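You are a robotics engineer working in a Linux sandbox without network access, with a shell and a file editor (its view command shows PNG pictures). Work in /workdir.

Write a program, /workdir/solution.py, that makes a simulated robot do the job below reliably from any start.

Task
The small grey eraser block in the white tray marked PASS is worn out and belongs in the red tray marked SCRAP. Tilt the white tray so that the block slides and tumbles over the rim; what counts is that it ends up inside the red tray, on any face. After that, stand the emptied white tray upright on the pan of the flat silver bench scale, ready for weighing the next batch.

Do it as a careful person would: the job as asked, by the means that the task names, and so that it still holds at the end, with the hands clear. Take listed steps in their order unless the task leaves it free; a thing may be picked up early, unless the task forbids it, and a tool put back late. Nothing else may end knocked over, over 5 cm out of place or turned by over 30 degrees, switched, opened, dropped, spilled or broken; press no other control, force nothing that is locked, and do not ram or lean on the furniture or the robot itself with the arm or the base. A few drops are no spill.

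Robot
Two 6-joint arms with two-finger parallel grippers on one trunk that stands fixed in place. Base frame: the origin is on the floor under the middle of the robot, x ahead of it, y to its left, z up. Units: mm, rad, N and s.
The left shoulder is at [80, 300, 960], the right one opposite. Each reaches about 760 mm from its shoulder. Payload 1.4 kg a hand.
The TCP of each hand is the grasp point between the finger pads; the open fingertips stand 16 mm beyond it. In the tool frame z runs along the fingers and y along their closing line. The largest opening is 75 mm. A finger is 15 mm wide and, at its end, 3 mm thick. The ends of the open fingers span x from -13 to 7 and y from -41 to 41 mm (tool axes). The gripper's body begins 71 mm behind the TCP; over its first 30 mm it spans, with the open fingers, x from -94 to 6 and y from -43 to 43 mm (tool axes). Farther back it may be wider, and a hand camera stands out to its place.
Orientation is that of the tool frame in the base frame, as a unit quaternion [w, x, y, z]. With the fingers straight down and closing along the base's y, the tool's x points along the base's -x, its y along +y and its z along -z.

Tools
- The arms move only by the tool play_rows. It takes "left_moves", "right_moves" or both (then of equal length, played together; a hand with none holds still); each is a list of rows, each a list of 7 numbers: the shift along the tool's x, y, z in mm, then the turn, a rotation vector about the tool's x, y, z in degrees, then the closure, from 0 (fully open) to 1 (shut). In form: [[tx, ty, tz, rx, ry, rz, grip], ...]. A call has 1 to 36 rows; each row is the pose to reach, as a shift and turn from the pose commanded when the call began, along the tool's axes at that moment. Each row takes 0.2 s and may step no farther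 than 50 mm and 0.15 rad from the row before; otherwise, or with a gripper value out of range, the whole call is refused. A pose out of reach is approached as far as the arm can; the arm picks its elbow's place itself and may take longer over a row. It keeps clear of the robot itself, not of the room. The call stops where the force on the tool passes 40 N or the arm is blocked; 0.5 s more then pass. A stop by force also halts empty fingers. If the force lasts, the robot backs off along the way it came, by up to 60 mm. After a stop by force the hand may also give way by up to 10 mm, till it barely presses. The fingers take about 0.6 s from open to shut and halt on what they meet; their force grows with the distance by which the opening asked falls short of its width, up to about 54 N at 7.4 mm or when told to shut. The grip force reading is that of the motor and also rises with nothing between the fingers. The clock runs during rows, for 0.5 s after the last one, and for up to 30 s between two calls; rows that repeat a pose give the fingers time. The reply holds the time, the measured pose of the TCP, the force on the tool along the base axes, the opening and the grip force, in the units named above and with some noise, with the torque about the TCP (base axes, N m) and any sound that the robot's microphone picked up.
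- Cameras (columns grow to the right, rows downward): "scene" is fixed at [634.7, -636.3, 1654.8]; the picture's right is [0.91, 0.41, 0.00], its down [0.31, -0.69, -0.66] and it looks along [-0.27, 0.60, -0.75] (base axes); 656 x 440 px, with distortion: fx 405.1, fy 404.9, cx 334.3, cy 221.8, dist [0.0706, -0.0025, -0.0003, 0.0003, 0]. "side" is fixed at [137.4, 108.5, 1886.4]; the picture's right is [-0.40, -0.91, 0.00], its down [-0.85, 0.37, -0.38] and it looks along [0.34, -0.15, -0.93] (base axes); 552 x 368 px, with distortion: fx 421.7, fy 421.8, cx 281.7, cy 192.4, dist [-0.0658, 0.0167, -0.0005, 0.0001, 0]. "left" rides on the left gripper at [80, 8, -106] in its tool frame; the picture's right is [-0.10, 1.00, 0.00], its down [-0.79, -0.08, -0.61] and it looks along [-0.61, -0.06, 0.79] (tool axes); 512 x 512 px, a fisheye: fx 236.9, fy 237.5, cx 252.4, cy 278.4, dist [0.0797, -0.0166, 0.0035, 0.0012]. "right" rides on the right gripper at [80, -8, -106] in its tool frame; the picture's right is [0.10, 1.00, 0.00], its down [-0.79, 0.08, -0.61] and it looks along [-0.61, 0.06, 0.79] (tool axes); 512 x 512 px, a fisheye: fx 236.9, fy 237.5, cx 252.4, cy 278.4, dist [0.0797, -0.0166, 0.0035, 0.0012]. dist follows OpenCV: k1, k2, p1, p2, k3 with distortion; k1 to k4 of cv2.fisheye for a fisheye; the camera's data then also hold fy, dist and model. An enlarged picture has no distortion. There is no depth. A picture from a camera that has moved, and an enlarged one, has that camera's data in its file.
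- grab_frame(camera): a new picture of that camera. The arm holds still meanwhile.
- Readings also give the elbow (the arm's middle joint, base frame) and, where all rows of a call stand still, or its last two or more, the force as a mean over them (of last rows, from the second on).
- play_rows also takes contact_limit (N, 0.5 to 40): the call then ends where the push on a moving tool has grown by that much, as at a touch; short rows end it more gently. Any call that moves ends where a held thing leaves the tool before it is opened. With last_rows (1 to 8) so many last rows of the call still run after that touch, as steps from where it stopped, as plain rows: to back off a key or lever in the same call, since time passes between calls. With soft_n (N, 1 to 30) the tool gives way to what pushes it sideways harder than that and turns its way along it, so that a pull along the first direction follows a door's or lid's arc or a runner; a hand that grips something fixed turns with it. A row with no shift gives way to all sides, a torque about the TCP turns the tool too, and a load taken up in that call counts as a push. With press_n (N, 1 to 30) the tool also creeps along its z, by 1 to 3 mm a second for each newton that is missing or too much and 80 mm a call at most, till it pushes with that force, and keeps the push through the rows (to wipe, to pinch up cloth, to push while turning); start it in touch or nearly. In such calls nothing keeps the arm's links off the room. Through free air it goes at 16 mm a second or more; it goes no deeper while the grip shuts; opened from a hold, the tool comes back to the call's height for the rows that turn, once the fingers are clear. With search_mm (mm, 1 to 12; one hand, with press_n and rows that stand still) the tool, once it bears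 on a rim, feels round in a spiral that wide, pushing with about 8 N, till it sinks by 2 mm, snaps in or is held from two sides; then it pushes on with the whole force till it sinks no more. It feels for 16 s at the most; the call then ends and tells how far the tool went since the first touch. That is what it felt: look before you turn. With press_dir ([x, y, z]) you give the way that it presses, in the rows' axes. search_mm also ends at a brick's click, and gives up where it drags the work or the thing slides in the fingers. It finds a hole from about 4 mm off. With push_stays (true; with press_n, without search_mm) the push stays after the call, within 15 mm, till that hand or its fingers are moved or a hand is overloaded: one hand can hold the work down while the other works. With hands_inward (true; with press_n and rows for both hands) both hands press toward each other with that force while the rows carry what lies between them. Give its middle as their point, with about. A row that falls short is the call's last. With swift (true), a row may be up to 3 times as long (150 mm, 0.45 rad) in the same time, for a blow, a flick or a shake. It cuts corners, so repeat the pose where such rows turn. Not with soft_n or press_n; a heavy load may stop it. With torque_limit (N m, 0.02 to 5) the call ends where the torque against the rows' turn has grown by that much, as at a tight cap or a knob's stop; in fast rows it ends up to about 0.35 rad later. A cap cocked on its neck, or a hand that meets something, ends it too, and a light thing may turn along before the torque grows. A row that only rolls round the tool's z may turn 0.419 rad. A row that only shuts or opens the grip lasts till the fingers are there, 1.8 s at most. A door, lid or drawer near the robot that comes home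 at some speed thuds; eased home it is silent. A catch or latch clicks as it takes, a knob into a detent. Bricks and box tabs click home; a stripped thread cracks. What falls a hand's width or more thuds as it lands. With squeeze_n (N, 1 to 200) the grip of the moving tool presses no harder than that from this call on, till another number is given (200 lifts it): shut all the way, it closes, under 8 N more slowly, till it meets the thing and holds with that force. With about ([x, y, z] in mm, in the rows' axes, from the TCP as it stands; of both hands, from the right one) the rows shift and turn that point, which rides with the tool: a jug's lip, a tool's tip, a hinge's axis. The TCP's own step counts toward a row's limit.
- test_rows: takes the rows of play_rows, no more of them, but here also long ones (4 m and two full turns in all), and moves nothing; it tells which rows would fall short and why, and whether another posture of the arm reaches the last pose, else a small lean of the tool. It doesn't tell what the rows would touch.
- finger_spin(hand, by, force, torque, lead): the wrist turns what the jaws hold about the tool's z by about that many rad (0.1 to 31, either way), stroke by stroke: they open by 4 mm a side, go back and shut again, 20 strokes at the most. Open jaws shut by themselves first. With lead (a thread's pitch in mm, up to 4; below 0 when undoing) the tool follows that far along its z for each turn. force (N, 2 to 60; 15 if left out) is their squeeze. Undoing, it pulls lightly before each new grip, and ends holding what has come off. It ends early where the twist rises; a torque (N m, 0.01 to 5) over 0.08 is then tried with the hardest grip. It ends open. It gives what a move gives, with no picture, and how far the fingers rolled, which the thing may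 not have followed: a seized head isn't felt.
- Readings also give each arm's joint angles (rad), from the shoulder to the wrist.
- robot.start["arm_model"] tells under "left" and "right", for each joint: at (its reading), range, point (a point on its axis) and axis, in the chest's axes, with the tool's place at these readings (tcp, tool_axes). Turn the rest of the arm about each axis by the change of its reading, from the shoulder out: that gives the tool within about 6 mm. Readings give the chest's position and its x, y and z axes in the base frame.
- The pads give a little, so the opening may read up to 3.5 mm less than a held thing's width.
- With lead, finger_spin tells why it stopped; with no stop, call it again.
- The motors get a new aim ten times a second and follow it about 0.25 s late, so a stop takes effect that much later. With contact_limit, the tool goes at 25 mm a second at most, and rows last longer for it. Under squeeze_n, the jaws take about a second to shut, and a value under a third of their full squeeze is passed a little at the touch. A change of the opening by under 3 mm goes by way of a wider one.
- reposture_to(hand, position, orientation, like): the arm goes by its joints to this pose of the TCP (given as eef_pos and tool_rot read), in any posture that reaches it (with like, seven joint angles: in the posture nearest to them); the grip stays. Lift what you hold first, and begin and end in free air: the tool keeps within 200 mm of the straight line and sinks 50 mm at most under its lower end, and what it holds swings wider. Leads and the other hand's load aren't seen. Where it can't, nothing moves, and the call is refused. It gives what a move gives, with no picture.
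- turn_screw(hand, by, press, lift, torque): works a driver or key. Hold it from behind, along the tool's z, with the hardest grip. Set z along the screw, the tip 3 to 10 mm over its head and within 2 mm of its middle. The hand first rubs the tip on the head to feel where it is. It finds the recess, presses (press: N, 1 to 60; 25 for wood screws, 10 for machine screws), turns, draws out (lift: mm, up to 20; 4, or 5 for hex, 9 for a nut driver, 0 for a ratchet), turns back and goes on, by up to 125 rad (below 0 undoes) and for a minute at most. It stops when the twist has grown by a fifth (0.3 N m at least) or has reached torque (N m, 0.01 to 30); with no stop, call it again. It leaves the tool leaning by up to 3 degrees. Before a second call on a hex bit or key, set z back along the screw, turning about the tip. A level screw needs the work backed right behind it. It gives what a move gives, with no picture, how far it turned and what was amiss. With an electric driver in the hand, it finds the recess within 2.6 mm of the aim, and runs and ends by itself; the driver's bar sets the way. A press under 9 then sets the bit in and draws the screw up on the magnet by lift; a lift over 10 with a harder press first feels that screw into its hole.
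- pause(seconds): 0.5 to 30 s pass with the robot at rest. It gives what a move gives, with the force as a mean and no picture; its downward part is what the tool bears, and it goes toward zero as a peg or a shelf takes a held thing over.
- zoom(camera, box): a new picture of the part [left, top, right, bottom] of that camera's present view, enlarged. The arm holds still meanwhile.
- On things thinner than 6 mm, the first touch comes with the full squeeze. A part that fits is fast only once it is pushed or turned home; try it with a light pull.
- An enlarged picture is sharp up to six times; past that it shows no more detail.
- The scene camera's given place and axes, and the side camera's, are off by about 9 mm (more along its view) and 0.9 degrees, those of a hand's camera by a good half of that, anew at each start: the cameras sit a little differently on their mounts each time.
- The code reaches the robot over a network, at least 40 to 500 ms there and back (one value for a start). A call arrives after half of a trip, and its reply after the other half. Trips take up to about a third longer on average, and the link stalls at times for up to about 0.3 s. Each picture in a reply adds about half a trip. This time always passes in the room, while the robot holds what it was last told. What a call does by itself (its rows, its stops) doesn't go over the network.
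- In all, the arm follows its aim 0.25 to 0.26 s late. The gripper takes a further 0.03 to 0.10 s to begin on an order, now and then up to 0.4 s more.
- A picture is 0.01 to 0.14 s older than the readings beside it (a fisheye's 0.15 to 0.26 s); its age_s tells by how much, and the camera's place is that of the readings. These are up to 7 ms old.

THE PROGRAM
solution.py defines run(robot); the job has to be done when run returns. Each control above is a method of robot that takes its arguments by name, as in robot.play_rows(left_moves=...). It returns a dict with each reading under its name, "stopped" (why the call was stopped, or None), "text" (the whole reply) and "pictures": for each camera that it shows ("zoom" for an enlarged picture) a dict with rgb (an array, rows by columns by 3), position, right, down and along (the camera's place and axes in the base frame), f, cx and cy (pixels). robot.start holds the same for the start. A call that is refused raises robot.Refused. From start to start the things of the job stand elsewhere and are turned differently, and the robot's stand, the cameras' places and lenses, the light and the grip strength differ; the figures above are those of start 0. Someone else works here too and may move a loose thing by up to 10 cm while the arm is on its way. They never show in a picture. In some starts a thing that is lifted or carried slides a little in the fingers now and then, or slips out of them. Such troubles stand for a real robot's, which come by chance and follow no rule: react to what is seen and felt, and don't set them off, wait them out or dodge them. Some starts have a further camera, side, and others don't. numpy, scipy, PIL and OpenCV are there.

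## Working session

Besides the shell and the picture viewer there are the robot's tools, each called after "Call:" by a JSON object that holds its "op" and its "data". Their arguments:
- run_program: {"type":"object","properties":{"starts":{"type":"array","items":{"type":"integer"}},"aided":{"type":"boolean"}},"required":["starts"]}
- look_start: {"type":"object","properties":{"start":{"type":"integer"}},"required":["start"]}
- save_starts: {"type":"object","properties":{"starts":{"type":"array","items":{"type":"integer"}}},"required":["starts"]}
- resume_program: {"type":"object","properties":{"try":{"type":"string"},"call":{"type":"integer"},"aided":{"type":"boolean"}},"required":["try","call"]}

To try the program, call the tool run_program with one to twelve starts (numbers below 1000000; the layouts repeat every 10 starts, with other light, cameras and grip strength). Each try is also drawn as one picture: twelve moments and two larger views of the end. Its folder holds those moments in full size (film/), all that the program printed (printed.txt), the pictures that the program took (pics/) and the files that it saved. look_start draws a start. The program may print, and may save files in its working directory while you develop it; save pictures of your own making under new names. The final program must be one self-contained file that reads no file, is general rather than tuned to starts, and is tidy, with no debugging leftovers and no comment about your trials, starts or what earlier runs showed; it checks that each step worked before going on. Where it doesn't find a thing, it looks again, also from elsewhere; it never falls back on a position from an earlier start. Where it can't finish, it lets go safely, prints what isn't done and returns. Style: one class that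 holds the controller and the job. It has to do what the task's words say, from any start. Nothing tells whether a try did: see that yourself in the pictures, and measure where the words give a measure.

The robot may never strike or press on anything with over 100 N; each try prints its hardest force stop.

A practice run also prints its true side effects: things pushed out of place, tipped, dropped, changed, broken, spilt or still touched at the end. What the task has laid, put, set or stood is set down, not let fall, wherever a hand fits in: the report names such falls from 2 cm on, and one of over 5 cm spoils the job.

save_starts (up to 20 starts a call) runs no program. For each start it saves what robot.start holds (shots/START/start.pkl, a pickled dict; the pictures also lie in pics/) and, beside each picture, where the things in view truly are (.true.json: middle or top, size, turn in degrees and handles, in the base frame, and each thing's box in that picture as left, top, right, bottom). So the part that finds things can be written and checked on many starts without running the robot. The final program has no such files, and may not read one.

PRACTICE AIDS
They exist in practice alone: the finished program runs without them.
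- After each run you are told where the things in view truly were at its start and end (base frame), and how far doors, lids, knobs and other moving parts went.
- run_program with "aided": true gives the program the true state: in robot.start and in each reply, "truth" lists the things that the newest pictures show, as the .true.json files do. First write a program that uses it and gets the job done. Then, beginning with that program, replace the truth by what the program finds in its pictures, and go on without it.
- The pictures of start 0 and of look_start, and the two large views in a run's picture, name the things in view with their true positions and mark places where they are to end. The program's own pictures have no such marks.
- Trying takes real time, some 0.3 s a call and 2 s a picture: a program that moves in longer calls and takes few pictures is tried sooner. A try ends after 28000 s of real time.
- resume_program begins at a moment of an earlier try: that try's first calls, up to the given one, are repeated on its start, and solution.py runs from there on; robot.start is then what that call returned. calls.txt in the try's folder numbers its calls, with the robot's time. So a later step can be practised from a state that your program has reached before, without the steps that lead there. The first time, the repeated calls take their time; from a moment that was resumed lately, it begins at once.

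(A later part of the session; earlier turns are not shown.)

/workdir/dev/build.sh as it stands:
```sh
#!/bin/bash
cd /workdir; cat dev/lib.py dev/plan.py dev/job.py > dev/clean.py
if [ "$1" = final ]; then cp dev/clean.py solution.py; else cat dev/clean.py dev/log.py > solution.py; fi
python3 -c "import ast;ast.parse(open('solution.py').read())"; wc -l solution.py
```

Call:
{"op": "run_program", "data": {"starts": [77,78,79,82,83,85,86,87,88,89,90,94]}}

```text
start 77: the program ran to its end; ended at 155 s after 70 calls; force stops 0; side effects: none; picture: runs/017_start77/film.png
truly, at the start (base frame, mm): deck eraser block middle [500.0, -50.0, 921.0], turned -90.0 degrees; parts tray middle [497.0, -381.0, 917.0], turned 126.0 degrees; parts tray middle [500.0, -50.0, 917.0], turned -90.0 degrees; bench scale pan top [508.0, 180.0, 918.0], turned -90.0 degrees; bench scale tare button middle [404.0, 125.0, 919.0], slid to -0.0 (shut 0.0, open 2.0); bench scale middle [490.0, 180.0, 909.0], turned -90.0 degrees; main switch middle [347.0, 649.0, 800.0], turned to 90.0 degrees (shut 0.0, open 90.0); suction cup middle [660.0, -210.0, 920.0], turned 10.0 degrees; dust roller middle [710.0, 349.0, 912.0], turned -90.0 degrees; torn suction cup middle [700.0, -280.0, 920.0], turned 10.0 degrees; test coupon middle [680.0, -90.0, 901.0], turned -104.0 degrees; suction cup middle [750.0, -220.0, 920.0], turned 10.0 degrees
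truly, at the end (base frame, mm): deck eraser block middle [495.0, -377.0, 921.0], turned 102.0 degrees; parts tray middle [497.0, -380.0, 917.0], turned 126.0 degrees; parts tray middle [497.0, 186.0, 935.0], turned -90.0 degrees; bench scale pan top [508.0, 180.0, 918.0], turned -90.0 degrees; bench scale tare button middle [404.0, 125.0, 919.0], slid to -0.0 (shut 0.0, open 2.0); bench scale middle [490.0, 180.0, 909.0], turned -90.0 degrees; suction cup middle [660.0, -210.0, 920.0], turned 10.0 degrees
truly, parts that move: bench scale tare button slides from 0 (shut) to 2 (open) mm: -0 at the start, -0 to -0 on the way, -0 at the end; main switch turns from 0 (shut) to 90 (open) degrees: 90 at the start, 90 to 90 on the way, 90 at the end; exposure timer turns from 0 (shut) to 180 (open) degrees: 0 at the start, 0 to 0 on the way, 0 at the end; dust roller drum turns from 0 (shut) to 360 (open) degrees: -0 at the start, -0 to -0 on the way, -0 at the end; number pad ok key slides from 0 (shut) to 2 (open) mm: -0 at the start, -0 to -0 on the way, -0 at the end; number pad clear key slides from 0 (shut) to 2 (open) mm: -0 at the start, -0 to -0 on the way, -0 at the end
Done.

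start 78: the program ran to its end; ended at 162 s after 83 calls; force stops 0; side effects: none; picture: runs/017_start78/film.png
truly, at the start (base frame, mm): deck eraser block middle [500.0, 0.0, 921.0], turned -90.0 degrees; parts tray middle [562.0, -283.0, 917.0], turned 81.0 degrees; parts tray middle [500.0, 0.0, 917.0], turned -90.0 degrees; bench scale pan top [508.0, 230.0, 918.0], turned -90.0 degrees; bench scale tare button middle [404.0, 175.0, 919.0], slid to -0.0 (shut 0.0, open 2.0); bench scale middle [490.0, 230.0, 909.0], turned -90.0 degrees; suction cup middle [660.0, -160.0, 920.0], turned 10.0 degrees; torn suction cup middle [700.0, -230.0, 920.0], turned 10.0 degrees; dust roller middle [710.0, 399.0, 912.0], turned -90.0 degrees; main switch middle [347.0, 699.0, 800.0], turned to 90.0 degrees (shut 0.0, open 90.0)
truly, at the end (base frame, mm): deck eraser block middle [559.0, -288.0, 921.0], turned 113.0 degrees; parts tray middle [561.0, -282.0, 917.0], turned 81.0 degrees; parts tray middle [504.0, 230.0, 935.0], turned -90.0 degrees; bench scale pan top [508.0, 230.0, 918.0], turned -90.0 degrees; bench scale tare button middle [404.0, 175.0, 919.0], slid to -0.0 (shut 0.0, open 2.0); bench scale middle [490.0, 230.0, 909.0], turned -90.0 degrees
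truly, parts that move: bench scale tare button slides from 0 (shut) to 2 (open) mm: -0 at the start, -0 to -0 on the way, -0 at the end; main switch turns from 0 (shut) to 90 (open) degrees: 90 at the start, 90 to 90 on the way, 90 at the end; exposure timer turns from 0 (shut) to 180 (open) degrees: 0 at the start, 0 to 0 on the way, 0 at the end; exposure box start button slides from 0 (shut) to 4 (open) mm: -0 at the start, -0 to -0 on the way, -0 at the end; dust roller drum turns from 0 (shut) to 360 (open) degrees: -0 at the start, -0 to -0 on the way, -0 at the end; number pad ok key slides from 0 (shut) to 2 (open) mm: -0 at the start, -0 to -0 on the way, -0 at the end; number pad clear key slides from 0 (shut) to 2 (open) mm: -0 at the start, -0 to -0 on the way, -0 at the end
Trouble: the white tray was moved.
Done.

start 79: the program ran to its end; ended at 237 s after 109 calls; force stops 0; side effects: none; picture: runs/017_start79/film.png
truly, at the start (base frame, mm): deck eraser block middle [450.0, 0.0, 921.0], turned -90.0 degrees; parts tray middle [379.0, -252.0, 917.0], turned 25.0 degrees; parts tray middle [450.0, 0.0, 917.0], turned -90.0 degrees; bench scale pan top [458.0, 230.0, 918.0], turned -90.0 degrees; bench scale tare button middle [354.0, 175.0, 919.0], slid to -0.0 (shut 0.0, open 2.0); bench scale middle [440.0, 230.0, 909.0], turned -90.0 degrees; dust roller middle [660.0, 399.0, 912.0], turned -90.0 degrees; test coupon middle [660.0, 100.0, 901.0], turned -82.0 degrees
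truly, at the end (base frame, mm): deck eraser block middle [384.0, -250.0, 921.0], turned 126.0 degrees; parts tray middle [379.0, -252.0, 917.0], turned 25.0 degrees; parts tray middle [462.0, 229.0, 935.0], turned -90.0 degrees; bench scale pan top [458.0, 230.0, 918.0], turned -90.0 degrees; bench scale tare button middle [354.0, 175.0, 919.0], slid to -0.0 (shut 0.0, open 2.0); bench scale middle [440.0, 230.0, 909.0], turned -90.0 degrees; dust roller middle [660.0, 399.0, 912.0], turned -90.0 degrees; suction cup middle [610.0, -160.0, 920.0], turned 10.0 degrees; torn suction cup middle [650.0, -230.0, 920.0], turned 10.0 degrees
truly, parts that move: bench scale tare button slides from 0 (shut) to 2 (open) mm: -0 at the start, -0 to -0 on the way, -0 at the end; dust roller drum turns from 0 (shut) to 360 (open) degrees: -0 at the start, -0 to -0 on the way, -0 at the end; number pad ok key slides from 0 (shut) to 2 (open) mm: -0 at the start, -0 to -0 on the way, -0 at the end
Trouble: the red tray keeps moving.
Done.

start 82: the program ran to its end; ended at 147 s after 67 calls; force stops 0; side effects: none; picture: runs/017_start82/film.png
truly, at the start (base frame, mm): deck eraser block middle [500.0, 0.0, 921.0], turned -90.0 degrees; parts tray middle [602.0, -306.0, 917.0], turned -96.0 degrees; parts tray middle [500.0, 0.0, 917.0], turned -90.0 degrees; bench scale pan top [508.0, 230.0, 918.0], turned -90.0 degrees; bench scale tare button middle [404.0, 175.0, 919.0], slid to -0.0 (shut 0.0, open 2.0); bench scale middle [490.0, 230.0, 909.0], turned -90.0 degrees; suction cup middle [660.0, -160.0, 920.0], turned 10.0 degrees; torn suction cup middle [700.0, -230.0, 920.0], turned 10.0 degrees; dust roller middle [710.0, 399.0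, 912.0], turned -90.0 degrees; main switch middle [347.0, 699.0, 800.0], turned to 90.0 degrees (shut 0.0, open 90.0)
truly, at the end (base frame, mm): deck eraser block middle [605.0, -306.0, 921.0], turned 109.0 degrees; parts tray middle [602.0, -305.0, 917.0], turned -96.0 degrees; parts tray middle [512.0, 228.0, 935.0], turned -89.0 degrees; bench scale pan top [508.0, 230.0, 918.0], turned -90.0 degrees; bench scale tare button middle [404.0, 175.0, 919.0], slid to -0.0 (shut 0.0, open 2.0); bench scale middle [490.0, 230.0, 909.0], turned -90.0 degrees
truly, parts that move: bench scale tare button slides from 0 (shut) to 2 (open) mm: -0 at the start, -0 to -0 on the way, -0 at the end; main switch turns from 0 (shut) to 90 (open) degrees: 90 at the start, 90 to 90 on the way, 90 at the end; exposure timer turns from 0 (shut) to 180 (open) degrees: 0 at the start, 0 to 0 on the way, 0 at the end; exposure box start button slides from 0 (shut) to 4 (open) mm: -0 at the start, -0 to -0 on the way, -0 at the end; exposure box lid turns from 0 (shut) to 100 (open) degrees: -0 at the start, -0 to -0 on the way, -0 at the end; dust roller drum turns from 0 (shut) to 360 (open) degrees: -0 at the start, -0 to -0 on the way, -0 at the end; number pad ok key slides from 0 (shut) to 2 (open) mm: -0 at the start, -0 to -0 on the way, -0 at the end; number pad clear key slides from 0 (shut) to 2 (open) mm: -0 at the start, -0 to -0 on the way, -0 at the end
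Done.

start 83: the program ran to its end; ended at 180 s after 85 calls; force stops 0; side effects: none; picture: runs/017_start83/film.png
truly, at the start (base frame, mm): deck eraser block middle [500.0, 0.0, 921.0], turned -90.0 degrees; parts tray middle [486.0, -238.0, 917.0], turned 121.0 degrees; parts tray middle [500.0, 0.0, 917.0], turned -90.0 degrees; bench scale pan top [508.0, 230.0, 918.0], turned -90.0 degrees; bench scale tare button middle [404.0, 175.0, 919.0], slid to -0.0 (shut 0.0, open 2.0); bench scale middle [490.0, 230.0, 909.0], turned -90.0 degrees; suction cup middle [660.0, -160.0, 920.0], turned 10.0 degrees; torn suction cup middle [700.0, -230.0, 920.0], turned 10.0 degrees; dust roller middle [710.0, 399.0, 912.0], turned -90.0 degrees; main switch middle [347.0, 699.0, 800.0], turned to 90.0 degrees (shut 0.0, open 90.0)
truly, at the end (base frame, mm): deck eraser block middle [486.0, -242.0, 921.0], turned 109.0 degrees; parts tray middle [486.0, -237.0, 917.0], turned 121.0 degrees; parts tray middle [512.0, 230.0, 935.0], turned -90.0 degrees; bench scale pan top [508.0, 230.0, 918.0], turned -90.0 degrees; bench scale tare button middle [404.0, 175.0, 919.0], slid to -0.0 (shut 0.0, open 2.0); bench scale middle [490.0, 230.0, 909.0], turned -90.0 degrees
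truly, parts that move: bench scale tare button slides from 0 (shut) to 2 (open) mm: -0 at the start, -0 to -0 on the way, -0 at the end; main switch turns from 0 (shut) to 90 (open) degrees: 90 at the start, 90 to 90 on the way, 90 at the end; dust roller drum turns from 0 (shut) to 360 (open) degrees: -0 at the start, -0 to -0 on the way, -0 at the end; number pad ok key slides from 0 (shut) to 2 (open) mm: -0 at the start, -0 to -0 on the way, -0 at the end; number pad clear key slides from 0 (shut) to 2 (open) mm: -0 at the start, -0 to -0 on the way, -0 at the end
Trouble: the white tray was moved.
Done.

start 85: the program ran to its end; ended at 191 s after 78 calls; force stops 0; side effects: none; picture: runs/017_start85/film.png
truly, at the start (base frame, mm): deck eraser block middle [500.0, -100.0, 921.0], turned -90.0 degrees; parts tray middle [484.0, -443.0, 917.0], turned 68.0 degrees; parts tray middle [500.0, -100.0, 917.0], turned -90.0 degrees; bench scale pan top [508.0, 130.0, 918.0], turned -90.0 degrees; bench scale tare button middle [404.0, 75.0, 919.0], slid to -0.0 (shut 0.0, open 2.0); bench scale middle [490.0, 130.0, 909.0], turned -90.0 degrees; main switch middle [347.0, 599.0, 800.0], turned to 90.0 degrees (shut 0.0, open 90.0); suction cup middle [660.0, -260.0, 920.0], turned 10.0 degrees; dust roller middle [710.0, 299.0, 912.0], turned -90.0 degrees; torn suction cup middle [700.0, -330.0, 920.0], turned 10.0 degrees; test coupon middle [680.0, -140.0, 901.0], turned -104.0 degrees; suction cup middle [750.0, -270.0, 920.0], turned 10.0 degrees
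truly, at the end (base frame, mm): deck eraser block middle [489.0, -443.0, 921.0], turned 93.0 degrees; parts tray middle [484.0, -443.0, 917.0], turned 68.0 degrees; parts tray middle [510.0, 130.0, 935.0], turned -90.0 degrees; bench scale pan top [508.0, 130.0, 918.0], turned -90.0 degrees; bench scale tare button middle [404.0, 75.0, 919.0], slid to -0.0 (shut 0.0, open 2.0); bench scale middle [490.0, 130.0, 909.0], turned -90.0 degrees; suction cup middle [660.0, -260.0, 920.0], turned 10.0 degrees
truly, parts that move: bench scale tare button slides from 0 (shut) to 2 (open) mm: -0 at the start, -0 to -0 on the way, -0 at the end; main switch turns from 0 (shut) to 90 (open) degrees: 90 at the start, 90 to 90 on the way, 90 at the end; exposure timer turns from 0 (shut) to 180 (open) degrees: 0 at the start, 0 to 0 on the way, 0 at the end; dust roller drum turns from 0 (shut) to 360 (open) degrees: -0 at the start, -0 to -0 on the way, -0 at the end; number pad ok key slides from 0 (shut) to 2 (open) mm: -0 at the start, -0 to -0 on the way, -0 at the end; number pad three key slides from 0 (shut) to 2 (open) mm: -0 at the start, -0 to -0 on the way, -0 at the end; number pad clear key slides from 0 (shut) to 2 (open) mm: -0 at the start, -0 to -0 on the way, -0 at the end
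Trouble: the white tray was moved.
Done.

start 86: the program ran to its end; ended at 200 s after 81 calls; force stops 0; side effects: none; picture: runs/017_start86/film.png
truly, at the start (base frame, mm): deck eraser block middle [500.0, -100.0, 921.0], turned -90.0 degrees; parts tray middle [439.0, -288.0, 917.0], turned -37.0 degrees; parts tray middle [500.0, -100.0, 917.0], turned -90.0 degrees; bench scale pan top [508.0, 130.0, 918.0], turned -90.0 degrees; bench scale tare button middle [404.0, 75.0, 919.0], slid to -0.0 (shut 0.0, open 2.0); bench scale middle [490.0, 130.0, 909.0], turned -90.0 degrees; main switch middle [347.0, 599.0, 800.0], turned to 90.0 degrees (shut 0.0, open 90.0); dust roller middle [710.0, 299.0, 912.0], turned -90.0 degrees
truly, at the end (base frame, mm): deck eraser block middle [444.0, -295.0, 921.0], turned 114.0 degrees; parts tray middle [438.0, -286.0, 917.0], turned -37.0 degrees; parts tray middle [505.0, 130.0, 935.0], turned -89.0 degrees; bench scale pan top [508.0, 130.0, 918.0], turned -90.0 degrees; bench scale tare button middle [404.0, 75.0, 919.0], slid to -0.0 (shut 0.0, open 2.0); bench scale middle [490.0, 130.0, 909.0], turned -90.0 degrees; suction cup middle [660.0, -260.0, 920.0], turned 10.0 degrees
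truly, parts that move: bench scale tare button slides from 0 (shut) to 2 (open) mm: -0 at the start, -0 to -0 on the way, -0 at the end; main switch turns from 0 (shut) to 90 (open) degrees: 90 at the start, 90 to 90 on the way, 90 at the end; dust roller drum turns from 0 (shut) to 360 (open) degrees: -0 at the start, -0 to -0 on the way, -0 at the end; number pad ok key slides from 0 (shut) to 2 (open) mm: -0 at the start, -0 to -0 on the way, -0 at the end
Trouble: the right hand did not arrive.
Done.

start 87: the program ran to its end; ended at 213 s after 103 calls; force stops 0; side effects: none; picture: runs/017_start87/film.png
truly, at the start (base frame, mm): deck eraser block middle [500.0, -50.0, 921.0], turned -90.0 degrees; parts tray middle [497.0, -381.0, 917.0], turned 126.0 degrees; parts tray middle [500.0, -50.0, 917.0], turned -90.0 degrees; bench scale pan top [508.0, 180.0, 918.0], turned -90.0 degrees; bench scale tare button middle [404.0, 125.0, 919.0], slid to -0.0 (shut 0.0, open 2.0); bench scale middle [490.0, 180.0, 909.0], turned -90.0 degrees; main switch middle [347.0, 649.0, 800.0], turned to 90.0 degrees (shut 0.0, open 90.0); suction cup middle [660.0, -210.0, 920.0], turned 10.0 degrees; torn suction cup middle [700.0, -280.0, 920.0], turned 10.0 degrees; dust roller middle [710.0, 349.0, 912.0], turned -90.0 degrees; test coupon middle [680.0, -90.0, 901.0], turned -104.0 degrees
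truly, at the end (base frame, mm): deck eraser block middle [504.0, -381.0, 921.0], turned 103.0 degrees; parts tray middle [497.0, -380.0, 917.0], turned 127.0 degrees; parts tray middle [502.0, 181.0, 935.0], turned -89.0 degrees; bench scale pan top [508.0, 180.0, 918.0], turned -90.0 degrees; bench scale tare button middle [404.0, 125.0, 919.0], slid to -0.0 (shut 0.0, open 2.0); bench scale middle [490.0, 180.0, 909.0], turned -90.0 degrees; main switch middle [347.0, 649.0, 800.0], turned to 90.0 degrees (shut 0.0, open 90.0); suction cup middle [660.0, -210.0, 920.0], turned 10.0 degrees
truly, parts that move: bench scale tare button slides from 0 (shut) to 2 (open) mm: -0 at the start, -0 to -0 on the way, -0 at the end; main switch turns from 0 (shut) to 90 (open) degrees: 90 at the start, 90 to 90 on the way, 90 at the end; exposure timer turns from 0 (shut) to 180 (open) degrees: 0 at the start, 0 to 0 on the way, 0 at the end; dust roller drum turns from 0 (shut) to 360 (open) degrees: -0 at the start, -0 to -0 on the way, -0 at the end; number pad ok key slides from 0 (shut) to 2 (open) mm: -0 at the start, -0 to -0 on the way, -0 at the end; number pad clear key slides from 0 (shut) to 2 (open) mm: -0 at the start, -0 to -0 on the way, -0 at the end
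Trouble: the white tray was moved.
Trouble: stopped in row 10 (left hand): the held thing left the tool; the commanded pose is now the measured one.
Done.

start 88: the program ran to its end; ended at 164 s after 68 calls; force stops 0; side effects: none; picture: runs/017_start88/film.png
truly, at the start (base frame, mm): deck eraser block middle [500.0, 0.0, 921.0], turned -90.0 degrees; parts tray middle [562.0, -283.0, 917.0], turned 81.0 degrees; parts tray middle [500.0, 0.0, 917.0], turned -90.0 degrees; bench scale pan top [508.0, 230.0, 918.0], turned -90.0 degrees; bench scale tare button middle [404.0, 175.0, 919.0], slid to -0.0 (shut 0.0, open 2.0); bench scale middle [490.0, 230.0, 909.0], turned -90.0 degrees; suction cup middle [660.0, -160.0, 920.0], turned 10.0 degrees; torn suction cup middle [700.0, -230.0, 920.0], turned 10.0 degrees; dust roller middle [710.0, 399.0, 912.0], turned -90.0 degrees; main switch middle [347.0, 699.0, 800.0], turned to 90.0 degrees (shut 0.0, open 90.0)
truly, at the end (base frame, mm): deck eraser block middle [558.0, -299.0, 921.0], turned 135.0 degrees; parts tray middle [561.0, -282.0, 917.0], turned 81.0 degrees; parts tray middle [525.0, 223.0, 935.0], turned -97.0 degrees; bench scale pan top [508.0, 230.0, 918.0], turned -90.0 degrees; bench scale tare button middle [404.0, 175.0, 919.0], slid to -0.0 (shut 0.0, open 2.0); bench scale middle [490.0, 230.0, 909.0], turned -90.0 degrees
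truly, parts that move: bench scale tare button slides from 0 (shut) to 2 (open) mm: -0 at the start, -0 to -0 on the way, -0 at the end; main switch turns from 0 (shut) to 90 (open) degrees: 90 at the start, 90 to 90 on the way, 90 at the end; exposure timer turns from 0 (shut) to 180 (open) degrees: 0 at the start, 0 to 0 on the way, 0 at the end; exposure box start button slides from 0 (shut) to 4 (open) mm: -0 at the start, -0 to -0 on the way, -0 at the end; dust roller drum turns from 0 (shut) to 360 (open) degrees: -0 at the start, -0 to -0 on the way, -0 at the end; number pad six key slides from 0 (shut) to 2 (open) mm: -0 at the start, -0 to -0 on the way, -0 at the end; number pad ok key slides from 0 (shut) to 2 (open) mm: -0 at the start, -0 to -0 on the way, -0 at the end; number pad clear key slides from 0 (shut) to 2 (open) mm: -0 at the start, -0 to -0 on the way, -0 at the end
Done.

start 89: the program ran to its end; ended at 196 s after 105 calls; force stops 0; side effects: none; picture: runs/017_start89/film.png
truly, at the start (base frame, mm): deck eraser block middle [450.0, 0.0, 921.0], turned -90.0 degrees; parts tray middle [379.0, -252.0, 917.0], turned 25.0 degrees; parts tray middle [450.0, 0.0, 917.0], turned -90.0 degrees; bench scale pan top [458.0, 230.0, 918.0], turned -90.0 degrees; bench scale tare button middle [354.0, 175.0, 919.0], slid to -0.0 (shut 0.0, open 2.0); bench scale middle [440.0, 230.0, 909.0], turned -90.0 degrees; dust roller middle [660.0, 399.0, 912.0], turned -90.0 degrees; test coupon middle [660.0, 100.0, 901.0], turned -82.0 degrees
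truly, at the end (base frame, mm): deck eraser block middle [372.0, -254.0, 921.0], turned 121.0 degrees; parts tray middle [378.0, -251.0, 917.0], turned 24.0 degrees; parts tray middle [461.0, 229.0, 935.0], turned -89.0 degrees; bench scale pan top [458.0, 230.0, 918.0], turned -90.0 degrees; bench scale tare button middle [354.0, 175.0, 919.0], slid to -0.0 (shut 0.0, open 2.0); bench scale middle [440.0, 230.0, 909.0], turned -90.0 degrees; dust roller middle [660.0, 399.0, 912.0], turned -90.0 degrees; suction cup middle [610.0, -160.0, 920.0], turned 10.0 degrees; torn suction cup middle [650.0, -230.0, 920.0], turned 10.0 degrees
truly, parts that move: bench scale tare button slides from 0 (shut) to 2 (open) mm: -0 at the start, -0 to -0 on the way, -0 at the end; dust roller drum turns from 0 (shut) to 360 (open) degrees: -0 at the start, -0 to -0 on the way, -0 at the end; number pad ok key slides from 0 (shut) to 2 (open) mm: -0 at the start, -0 to -0 on the way, -0 at the end
Trouble: stopped in row 12 (right hand): the held thing left the tool; the commanded pose is now the measured one.
Trouble: stopped in row 10 (left hand): the held thing left the tool; the commanded pose is now the measured one.
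Done.

start 90: the program ran to its end; ended at 181 s after 82 calls; force stops 0; side effects: none; picture: runs/017_start90/film.png
truly, at the start (base frame, mm): deck eraser block middle [500.0, 50.0, 921.0], turned -90.0 degrees; parts tray middle [542.0, -292.0, 917.0], turned -110.0 degrees; parts tray middle [500.0, 50.0, 917.0], turned -90.0 degrees; bench scale pan top [508.0, 280.0, 918.0], turned -90.0 degrees; bench scale tare button middle [404.0, 225.0, 919.0], slid to -0.0 (shut 0.0, open 2.0); bench scale middle [490.0, 280.0, 909.0], turned -90.0 degrees; suction cup middle [660.0, -110.0, 920.0], turned 10.0 degrees; torn suction cup middle [700.0, -180.0, 920.0], turned 10.0 degrees; dust roller middle [710.0, 449.0, 912.0], turned -90.0 degrees; test coupon middle [710.0, 150.0, 901.0], turned -82.0 degrees
truly, at the end (base frame, mm): deck eraser block middle [541.0, -295.0, 921.0], turned 109.0 degrees; parts tray middle [542.0, -292.0, 917.0], turned -110.0 degrees; parts tray middle [511.0, 281.0, 935.0], turned -89.0 degrees; bench scale pan top [508.0, 280.0, 918.0], turned -90.0 degrees; bench scale tare button middle [404.0, 225.0, 919.0], slid to -0.0 (shut 0.0, open 2.0); bench scale middle [490.0, 280.0, 909.0], turned -90.0 degrees
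truly, parts that move: bench scale tare button slides from 0 (shut) to 2 (open) mm: -0 at the start, -0 to -0 on the way, -0 at the end; exposure timer turns from 0 (shut) to 180 (open) degrees: 0 at the start, 0 to 0 on the way, 0 at the end; exposure box start button slides from 0 (shut) to 4 (open) mm: -0 at the start, -0 to -0 on the way, -0 at the end; dust roller drum turns from 0 (shut) to 360 (open) degrees: -0 at the start, -0 to -0 on the way, -0 at the end; number pad ok key slides from 0 (shut) to 2 (open) mm: -0 at the start, -0 to -0 on the way, -0 at the end; number pad clear key slides from 0 (shut) to 2 (open) mm: -0 at the start, -0 to -0 on the way, -0 at the end
Trouble: the white tray was moved.
Done.

start 94: the program ran to its end; ended at 183 s after 100 calls; force stops 0; side effects: none; picture: runs/017_start94/film.png
truly, at the start (base frame, mm): deck eraser block middle [600.0, 50.0, 921.0], turned -90.0 degrees; parts tray middle [540.0, -259.0, 917.0], turned 83.0 degrees; parts tray middle [600.0, 50.0, 917.0], turned -90.0 degrees; bench scale pan top [608.0, 280.0, 918.0], turned -90.0 degrees; bench scale tare button middle [504.0, 225.0, 919.0], slid to -0.0 (shut 0.0, open 2.0); bench scale middle [590.0, 280.0, 909.0], turned -90.0 degrees; dust roller middle [810.0, 449.0, 912.0], turned -90.0 degrees; test coupon middle [810.0, 150.0, 901.0], turned -82.0 degrees
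truly, at the end (base frame, mm): deck eraser block middle [539.0, -259.0, 921.0], turned 117.0 degrees; parts tray middle [539.0, -257.0, 917.0], turned 83.0 degrees; parts tray middle [621.0, 281.0, 935.0], turned -90.0 degrees; bench scale pan top [608.0, 280.0, 918.0], turned -90.0 degrees; bench scale tare button middle [504.0, 225.0, 919.0], slid to -0.0 (shut 0.0, open 2.0); bench scale middle [590.0, 280.0, 909.0], turned -90.0 degrees
truly, parts that move: bench scale tare button slides from 0 (shut) to 2 (open) mm: -0 at the start, -0 to -0 on the way, -0 at the end; dust roller drum turns from 0 (shut) to 360 (open) degrees: -0 at the start, -0 to -0 on the way, -0 at the end; number pad ok key slides from 0 (shut) to 2 (open) mm: -0 at the start, -0 to -0 on the way, -0 at the end; number pad clear key slides from 0 (shut) to 2 (open) mm: -0 at the start, -0 to -0 on the way, -0 at the end
Done.
```

```bash
cd /workdir && cut -c1-170 runs/017_start86/calls.txt | head -50; echo; cut -c1-120 runs/017_start79/calls.txt | head -50; dev/build.sh
```

```text
1 2.6 s play_rows
2 5.9 s play_rows
3 6.4 s grab_frame
4 10.0 s zoom
5 12.8 s zoom
6 16.5 s zoom
7 22.6 s play_rows
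8 23.1 s grab_frame
9 28.6 s play_rows
10 29.8 s play_rows
11 30.3 s grab_frame
12 34.8 s play_rows
13 36.4 s play_rows
14 37.8 s play_rows
15 39.6 s play_rows
16 44.8 s play_rows
17 45.3 s grab_frame
18 48.7 s zoom
19 51.4 s zoom
20 55.2 s zoom
21 61.5 s play_rows
22 62.0 s grab_frame
23 67.6 s play_rows
24 68.1 s grab_frame
25 73.2 s play_rows
26 74.4 s play_rows
27 76.2 s play_rows
28 78.0 s play_rows
29 78.5 s grab_frame
30 85.2 s play_rows
31 85.7 s grab_frame
32 91.3 s play_rows
33 91.8 s grab_frame
34 93.8 s play_rows
35 99.2 s play_rows
36 101.4 s play_rows
37 109.6 s play_rows
38 111.3 s play_rows
39 112.6 s play_rows
40 113.0 s grab_frame
41 115.0 s play_rows
42 116.2 s play_rows
43 117.4 s play_rows
44 118.9 s play_rows
45 120.2 s play_rows
46 122.0 s play_rows
47 124.0 s play_rows
48 129.4 s play_rows
49 129.9 s grab_frame
50 133.6 s zoom

1 2.7 s play_rows
2 5.7 s play_rows
3 6.1 s grab_frame
4 9.4 s zoom
5 12.1 s zoom
6 15.6 s zoom
7 21.3 s play_rows
8 21.6 s grab_frame
9 25.8 s play_rows
10 26.8 s play_rows
11 27.2 s grab_frame
12 31.6 s play_rows
13 32.6 s play_rows
14 34.2 s play_rows
15 35.8 s play_rows
16 36.1 s grab_frame
17 42.9 s play_rows
18 43.2 s grab_frame
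19 50.1 s play_rows
20 50.5 s grab_frame
21 51.1 s grab_frame
22 53.0 s zoom
23 53.5 s zoom
24 57.6 s play_rows
25 58.0 s grab_frame
26 58.6 s grab_frame
27 60.6 s zoom
28 61.2 s zoom
29 64.6 s play_rows
30 65.0 s grab_frame
31 65.6 s grab_frame
32 67.6 s zoom
33 68.1 s zoom
34 76.4 s play_rows
35 83.2 s play_rows
36 84.4 s play_rows
37 85.4 s play_rows
38 86.8 s play_rows
39 87.8 s play_rows
40 89.9 s play_rows
41 91.7 s play_rows
42 96.5 s play_rows
43 96.8 s grab_frame
44 100.3 s zoom
45 102.9 s zoom
46 103.6 s zoom
47 107.0 s zoom
48 112.4 s play_rows
49 112.7 s grab_frame
50 116.8 s play_rows
1080 solution.py
```

View /workdir/runs/017_start86/film.png

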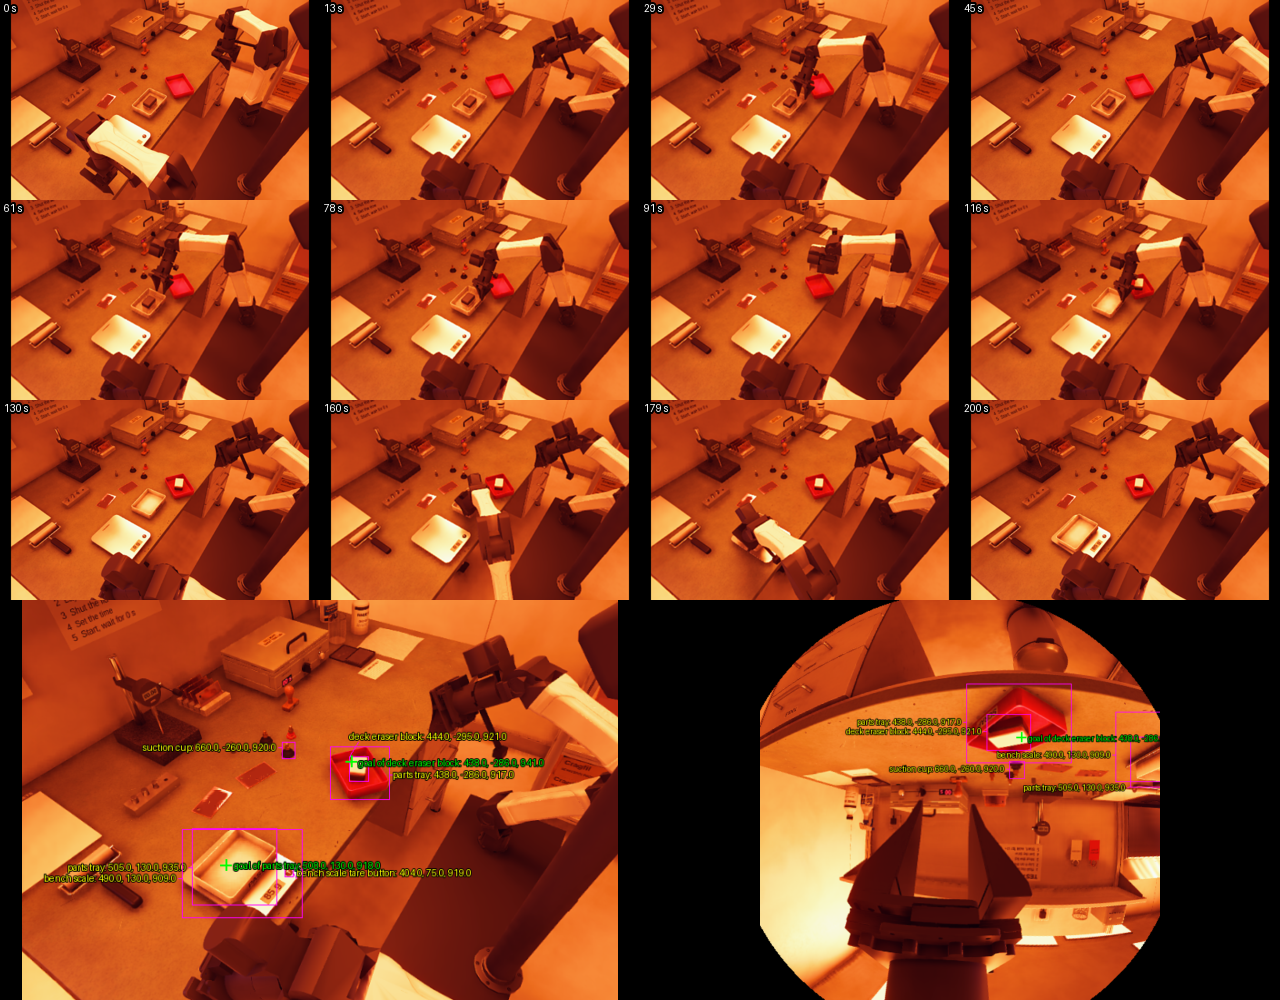

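Call:
{"op": "run_program", "data": {"starts": [79,86,88], "aided": true}}

```text
start 79: the program ran to its end; ended at 177 s after 81 calls; force stops 0; side effects: none; picture: runs/018_start79/film.png
truly, at the start (base frame, mm): deck eraser block middle [450.0, 0.0, 921.0], turned -90.0 degrees; parts tray middle [379.0, -252.0, 917.0], turned 25.0 degrees; parts tray middle [450.0, 0.0, 917.0], turned -90.0 degrees; bench scale pan top [458.0, 230.0, 918.0], turned -90.0 degrees; bench scale tare button middle [354.0, 175.0, 919.0], slid to -0.0 (shut 0.0, open 2.0); bench scale middle [440.0, 230.0, 909.0], turned -90.0 degrees; dust roller middle [660.0, 399.0, 912.0], turned -90.0 degrees; test coupon middle [660.0, 100.0, 901.0], turned -82.0 degrees
truly, at the end (base frame, mm): deck eraser block middle [383.0, -253.0, 921.0], turned 125.0 degrees; parts tray middle [378.0, -251.0, 917.0], turned 25.0 degrees; parts tray middle [464.0, 228.0, 935.0], turned -90.0 degrees; bench scale pan top [458.0, 230.0, 918.0], turned -90.0 degrees; bench scale tare button middle [354.0, 175.0, 919.0], slid to -0.0 (shut 0.0, open 2.0); bench scale middle [440.0, 230.0, 909.0], turned -90.0 degrees; dust roller middle [660.0, 399.0, 912.0], turned -90.0 degrees; suction cup middle [610.0, -160.0, 920.0], turned 10.0 degrees; torn suction cup middle [650.0, -230.0, 920.0], turned 10.0 degrees
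truly, parts that move: bench scale tare button slides from 0 (shut) to 2 (open) mm: -0 at the start, -0 to -0 on the way, -0 at the end; main switch turns from 0 (shut) to 90 (open) degrees: 90 at the start, 90 to 90 on the way, 90 at the end; dust roller drum turns from 0 (shut) to 360 (open) degrees: -0 at the start, -0 to -0 on the way, -0 at the end; number pad ok key slides from 0 (shut) to 2 (open) mm: -0 at the start, -0 to -0 on the way, -0 at the end
108.3 Trouble: the white tray was moved.
167.8 Done.

start 86: the program ran to its end; ended at 158 s after 67 calls; force stops 0; side effects: none; picture: runs/018_start86/film.png
truly, at the start (base frame, mm): deck eraser block middle [500.0, -100.0, 921.0], turned -90.0 degrees; parts tray middle [439.0, -288.0, 917.0], turned -37.0 degrees; parts tray middle [500.0, -100.0, 917.0], turned -90.0 degrees; bench scale pan top [508.0, 130.0, 918.0], turned -90.0 degrees; bench scale tare button middle [404.0, 75.0, 919.0], slid to -0.0 (shut 0.0, open 2.0); bench scale middle [490.0, 130.0, 909.0], turned -90.0 degrees; main switch middle [347.0, 599.0, 800.0], turned to 90.0 degrees (shut 0.0, open 90.0); dust roller middle [710.0, 299.0, 912.0], turned -90.0 degrees
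truly, at the end (base frame, mm): deck eraser block middle [438.0, -284.0, 921.0], turned 121.0 degrees; parts tray middle [439.0, -288.0, 917.0], turned -37.0 degrees; parts tray middle [505.0, 131.0, 935.0], turned -90.0 degrees; bench scale pan top [508.0, 130.0, 918.0], turned -90.0 degrees; bench scale tare button middle [404.0, 75.0, 919.0], slid to -0.0 (shut 0.0, open 2.0); bench scale middle [490.0, 130.0, 909.0], turned -90.0 degrees; suction cup middle [660.0, -260.0, 920.0], turned 10.0 degrees
truly, parts that move: bench scale tare button slides from 0 (shut) to 2 (open) mm: -0 at the start, -0 to -0 on the way, -0 at the end; main switch turns from 0 (shut) to 90 (open) degrees: 90 at the start, 90 to 90 on the way, 90 at the end; dust roller drum turns from 0 (shut) to 360 (open) degrees: -0 at the start, -0 to -0 on the way, -0 at the end; number pad ok key slides from 0 (shut) to 2 (open) mm: -0 at the start, -0 to -0 on the way, -0 at the end
148.1 Done.

start 88: the program ran to its end; ended at 166 s after 71 calls; force stops 0; side effects: none; picture: runs/018_start88/film.png
truly, at the start (base frame, mm): deck eraser block middle [500.0, 0.0, 921.0], turned -90.0 degrees; parts tray middle [562.0, -283.0, 917.0], turned 81.0 degrees; parts tray middle [500.0, 0.0, 917.0], turned -90.0 degrees; bench scale pan top [508.0, 230.0, 918.0], turned -90.0 degrees; bench scale tare button middle [404.0, 175.0, 919.0], slid to -0.0 (shut 0.0, open 2.0); bench scale middle [490.0, 230.0, 909.0], turned -90.0 degrees; suction cup middle [660.0, -160.0, 920.0], turned 10.0 degrees; torn suction cup middle [700.0, -230.0, 920.0], turned 10.0 degrees; dust roller middle [710.0, 399.0, 912.0], turned -90.0 degrees; main switch middle [347.0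, 699.0, 800.0], turned to 90.0 degrees (shut 0.0, open 90.0)
truly, at the end (base frame, mm): deck eraser block middle [562.0, -287.0, 921.0], turned 116.0 degrees; parts tray middle [562.0, -282.0, 917.0], turned 81.0 degrees; parts tray middle [526.0, 225.0, 935.0], turned -92.0 degrees; bench scale pan top [508.0, 230.0, 918.0], turned -90.0 degrees; bench scale tare button middle [404.0, 175.0, 919.0], slid to -0.0 (shut 0.0, open 2.0); bench scale middle [490.0, 230.0, 909.0], turned -90.0 degrees
truly, parts that move: bench scale tare button slides from 0 (shut) to 2 (open) mm: -0 at the start, -0 to -0 on the way, -0 at the end; main switch turns from 0 (shut) to 90 (open) degrees: 90 at the start, 90 to 90 on the way, 90 at the end; exposure timer turns from 0 (shut) to 180 (open) degrees: 0 at the start, 0 to 0 on the way, 0 at the end; exposure box start button slides from 0 (shut) to 4 (open) mm: -0 at the start, -0 to -0 on the way, -0 at the end; dust roller drum turns from 0 (shut) to 360 (open) degrees: -0 at the start, -0 to -0 on the way, -0 at the end; number pad ok key slides from 0 (shut) to 2 (open) mm: -0 at the start, -0 to -0 on the way, -0 at the end; number pad clear key slides from 0 (shut) to 2 (open) mm: -0 at the start, -0 to -0 on the way, -0 at the end
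155.3 Done.
```

```bash
cd /workdir && ls runs/017_start86/pics | head -40; ls runs/017_start86 runs/017_start86/film; cat runs/017_start86/pics/*011*right.json 2>/dev/null | head -30; cat dev/pics.py
```

```text
000_left.json
000_left.png
000_right.json
000_right.png
000_scene.json
000_scene.png
000_side.json
000_side.png
004_scene.json
004_scene.png
005_zoom.json
005_zoom.png
006_zoom.json
006_zoom.png
008_zoom.json
008_zoom.png
011_right.json
011_right.png
015_right.json
015_right.png
023_scene.json
023_scene.png
024_zoom.json
024_zoom.png
025_zoom.json
025_zoom.png
027_zoom.json
027_zoom.png
030_right.json
030_right.png
033_right.json
033_right.png
039_right.json
039_right.png
043_right.json
043_right.png
046_right.json
046_right.png
055_right.json
055_right.png
runs/017_start86:
calls.txt
film
film.png
pics
printed.txt
solution.py

runs/017_start86/film:
00_0s.png
01_13s.png
02_29s.png
03_45s.png
04_61s.png
05_78s.png
06_91s.png
07_116s.png
08_130s.png
09_160s.png
10_179s.png
11_200s.png
{"position": [422.4, -272.8, 1027.0], "right": [-0.9958, -0.0661, -0.0635], "down": [-0.0764, 0.2151, 0.9736], "along": [-0.0507, 0.9743, -0.2193], "f": 236.9, "cx": 252.4, "cy": 278.4, "fy": 237.5, "dist": [0.0797, -0.0166, 0.0035, 0.0012], "model": "fisheye", "age_s": 0.192}import pickle, sys, numpy as np, cv2
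def load(run):
    L = pickle.load(open(f'/workdir/runs/{run}/log.pkl', 'rb')); out = []
    for e in L:
        tag, rep = e[0], e[1]; extra = e[2] if len(e) > 2 else {}
        for cam, p in rep['pictures'].items():
            out.append(dict(tag=tag, cam=extra.get('cam', cam), zoom=cam == 'zoom', pic=p, truth=rep.get('truth'), **{k: v for k, v in extra.items() if k != 'cam'}))
    return out
def sheet(ims, out, cols=4, w=400, labels=None):
    ims = [cv2.resize(im, None, fx=min(w / im.shape[1], w / im.shape[0]), fy=min(w / im.shape[1], w / im.shape[0]), interpolation=cv2.INTER_AREA) for im in ims]
    h = max(i.shape[0] for i in ims); rows = (len(ims) + cols - 1) // cols
    S = np.zeros((h * rows, w * min(cols, len(ims)), 3), np.uint8)
    for i, im in enumerate(ims):
        if im.ndim == 2: im = np.dstack([im] * 3)
        y, x = h * (i // cols), w * (i % cols); S[y:y + im.shape[0], x:x + im.shape[1]] = im
        if labels: cv2.putText(S, labels[i], (x + 3, y + 13), 0, 0.45, (0, 255, 255), 1)
    cv2.imwrite(out, S[..., ::-1])
```

```bash
cd /workdir && grep -v "find<" runs/018_start88/trace.txt | awk 'f||/weigh/{f=1;print}' | cut -c1-230 | head -50; grep "scale find" runs/018_start88/trace.txt | grep -v "like 0.0" | cut -c1-200
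```

```text
107.1 play_rows move<move_tool<pick<weigh<take_step left n=18 at [489.8, 79.5, 997.1] F [-6.5, 4.1, -3.1] gap 37.9 0.1 
   pic left left look<sight<sight<pick<weigh [('deck ', [562.0, -287.0, 921.0], 116.0, 180), ('parts', [562.0, -282.0, 917.0], 81.0, 0), ('parts', [502.0, 0.0, 917.0], -89.0, 0), ('bench', [490.0, 230.0, 909.0], -90.0, 0)]
107.1 fit white tray sight<sight<pick<weigh<take_step sup 0.66 like 1.00 at [514.1  12.4 900.1] moved [ -2.8 -14.8   3. ] [-4.7  3.7  6. ] narrow 0.66
112.7 play_rows move<settle<pick<weigh<take_step left n=4 at [488.7, 69.0, 967.8] F [0.4, -0.9, 2.2] gap 37.9 0.0 
114.0 play_rows move<settle<pick<weigh<take_step left n=1 at [486.0, 69.6, 957.7] F [2.4, -3.1, 1.8] gap 37.9 0.1 
115.2 play_rows move<settle<pick<weigh<take_step left n=1 at [486.0, 71.1, 958.4] F [-5.4, 2.1, -2.4] gap 37.9 0.0 
   pic left left look<sight<sight<pick<weigh [('deck ', [562.0, -287.0, 921.0], 116.0, 180), ('parts', [562.0, -282.0, 917.0], 81.0, 0), ('parts', [502.0, 0.0, 917.0], -89.0, 0), ('bench', [490.0, 230.0, 909.0], -90.0, 0)]
115.2 fit white tray sight<sight<pick<weigh<take_step sup 0.65 like 1.00 at [517.5  16.2 900.3] moved [2.2 2.7 0.6] [-0.1  0.  -0.1] narrow 0.65
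120.9 play_rows move<settle<pick<weigh<take_step left n=4 at [490.9, 71.8, 926.4] F [4.0, -3.9, 3.1] gap 37.9 0.1 
122.2 play_rows move<settle<pick<weigh<take_step left n=1 at [487.2, 74.5, 919.2] F [-6.3, 3.4, -2.9] gap 37.9 0.1 
123.6 play_rows move<settle<pick<weigh<take_step left n=1 at [489.7, 72.6, 924.1] F [4.8, -3.1, -0.8] gap 37.9 0.0 
125.6 play_rows move<set_fingers<pick<weigh<take_step left n=3 at [489.7, 72.6, 923.9] F [1.3, -1.1, 0.4] gap 2.4 57.9 
127.5 play_rows move<settle<pick<weigh<take_step left n=4 at [486.8, 74.5, 948.1] F [-3.9, 2.3, -3.0] gap 2.4 57.8 
   pic left left look<check_load<pick<weigh<take_step [('deck ', [562.0, -287.0, 921.0], 116.0, 180), ('parts', [562.0, -282.0, 917.0], 81.0, 0), ('parts', [499.0, -5.0, 941.0], -89.0, 1), ('bench', [490.0, 230.0, 909.0], -90.0, 0
127.5 fit white tray check_load<pick<weigh<take_step sup 0.51 like 1.00 at [513.8  16.  925.2] moved [-0.9 -1.8  1.8] [-0.6 -0.2 -0.3]
130.0 play_rows move<settle<carry<weigh<take_step left n=3 at [489.4, 74.4, 971.8] F [-4.0, 1.8, -3.3] gap 2.4 57.5 
131.2 play_rows move<settle<carry<weigh<take_step left n=1 at [489.8, 74.9, 971.7] F [-2.5, 1.7, -1.8] gap 2.4 58.1 
134.9 play_rows move<follow<carry<weigh<take_step left n=13 at [515.6, 306.3, 965.0] F [2.1, -1.1, -1.9] gap 2.4 57.7 
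   pic left left look<check_load<weigh<take_step [('deck ', [562.0, -287.0, 921.0], 116.0, 180), ('parts', [562.0, -282.0, 917.0], 81.0, 0), ('parts', [520.0, 231.0, 957.0], -97.0, 2), ('bench', [490.0, 230.0, 909.0], -90.0, 0)]
134.9 fit white tray check_load<weigh<take_step sup 0.48 like 1.00 at [525.2 245.1 938.6] moved [ 1.1 -5.  -0.1] [ 0.5 -0.3  0.9]
134.9 fit scale sight<sight<sight_goal<weigh<take_step sup 0.55 like 0.45 at [515.3 238.3 900.4] moved [  8.9 -12.1   1. ] [-1.8  0.6  6.3] narrow 0.44
141.6 play_rows move<move_tool<put<weigh<take_step left n=2 at [515.0, 301.6, 965.3] F [1.7, -0.3, 0.2] gap 2.4 57.7 
   pic left left look<check_load<put<weigh<take_step [('deck ', [562.0, -287.0, 921.0], 116.0, 180), ('parts', [562.0, -282.0, 917.0], 81.0, 0), ('parts', [525.0, 228.0, 960.0], -92.0, 1), ('bench', [490.0, 230.0, 909.0], -90.0, 0
141.6 fit white tray check_load<put<weigh<take_step sup 0.52 like 1.00 at [532.3 240.9 941.2] moved [ 0.4 -0.4 -0.2] [ 0.1 -0.2 -0. ]
144.1 play_rows move<settle<lower<put<weigh<take_step left n=2 at [513.5, 301.7, 956.6] F [0.4, 0.8, 0.4] gap 2.4 58.3 
145.3 play_rows move<settle<lower<put<weigh<take_step left n=1 at [515.6, 301.1, 954.6] F [3.0, 0.1, 1.8] gap 2.4 58.3 
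147.0 play_rows move<settle<lower<put<weigh<take_step left n=3 at [515.8, 300.8, 942.6] F [-0.8, -0.3, 3.3] gap 2.4 58.1 
148.2 play_rows move<settle<lower<put<weigh<take_step left n=1 at [515.9, 301.1, 942.6] F [3.0, -1.3, 5.0] gap 2.4 58.0 
150.0 play_rows move<set_fingers<lower<put<weigh<take_step left n=3 at [515.9, 299.5, 937.2] F [-3.8, -0.2, -1.0] gap 37.2 0.0 
151.9 play_rows move<settle<park<lower<put<weigh<take_step left n=4 at [517.2, 299.8, 986.8] F [-5.7, -1.1, -3.4] gap 37.2 0.0 
155.3 play_rows move<park<lower<put<weigh<take_step left n=12 at [272.8, 355.9, 1097.9] F [1.8, -2.4, 2.9] gap 37.2 0.1 
PRINT Done.
offsets [array([ 0. ,  0.1,  0. , -1.2,  6.1,  1.9]), array([-0. ,  0. ,  0.2,  2. , -0. , -0.1])] errors {'scene': [array([-19.4,  -6.7]), array([-13.4,  -4.9]), array([0.8, 2.6]), array([10.5, -7.8])], 'side': [], 'left': [], 'r
10.7 fit scale find<survey sup 0.89 like 1.00 at [505.2 237.5 905.6] moved [ 0.7  2.3 -3.5] [ 0.6 -0.4 -0.2]
92.0 fit scale find<survey sup 0.89 like 1.00 at [505.1 238.4 905. ] moved [ 0.4 -7.9  5. ] [ 0.3  0.2 -0. ]
134.9 fit scale find<sight_goal<weigh<take_step sup 0.90 like 1.00 at [505.1 238.3 905. ] moved [-1.4 -7.9  4.6] [ 1.7  0.  -5.5]
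155.3 fit scale find<survey sup 0.77 like 1.00 at [505.1 238.1 905. ] moved [-1.4 -8.   4.6] [ 1.7  0.1 -5.5]
```

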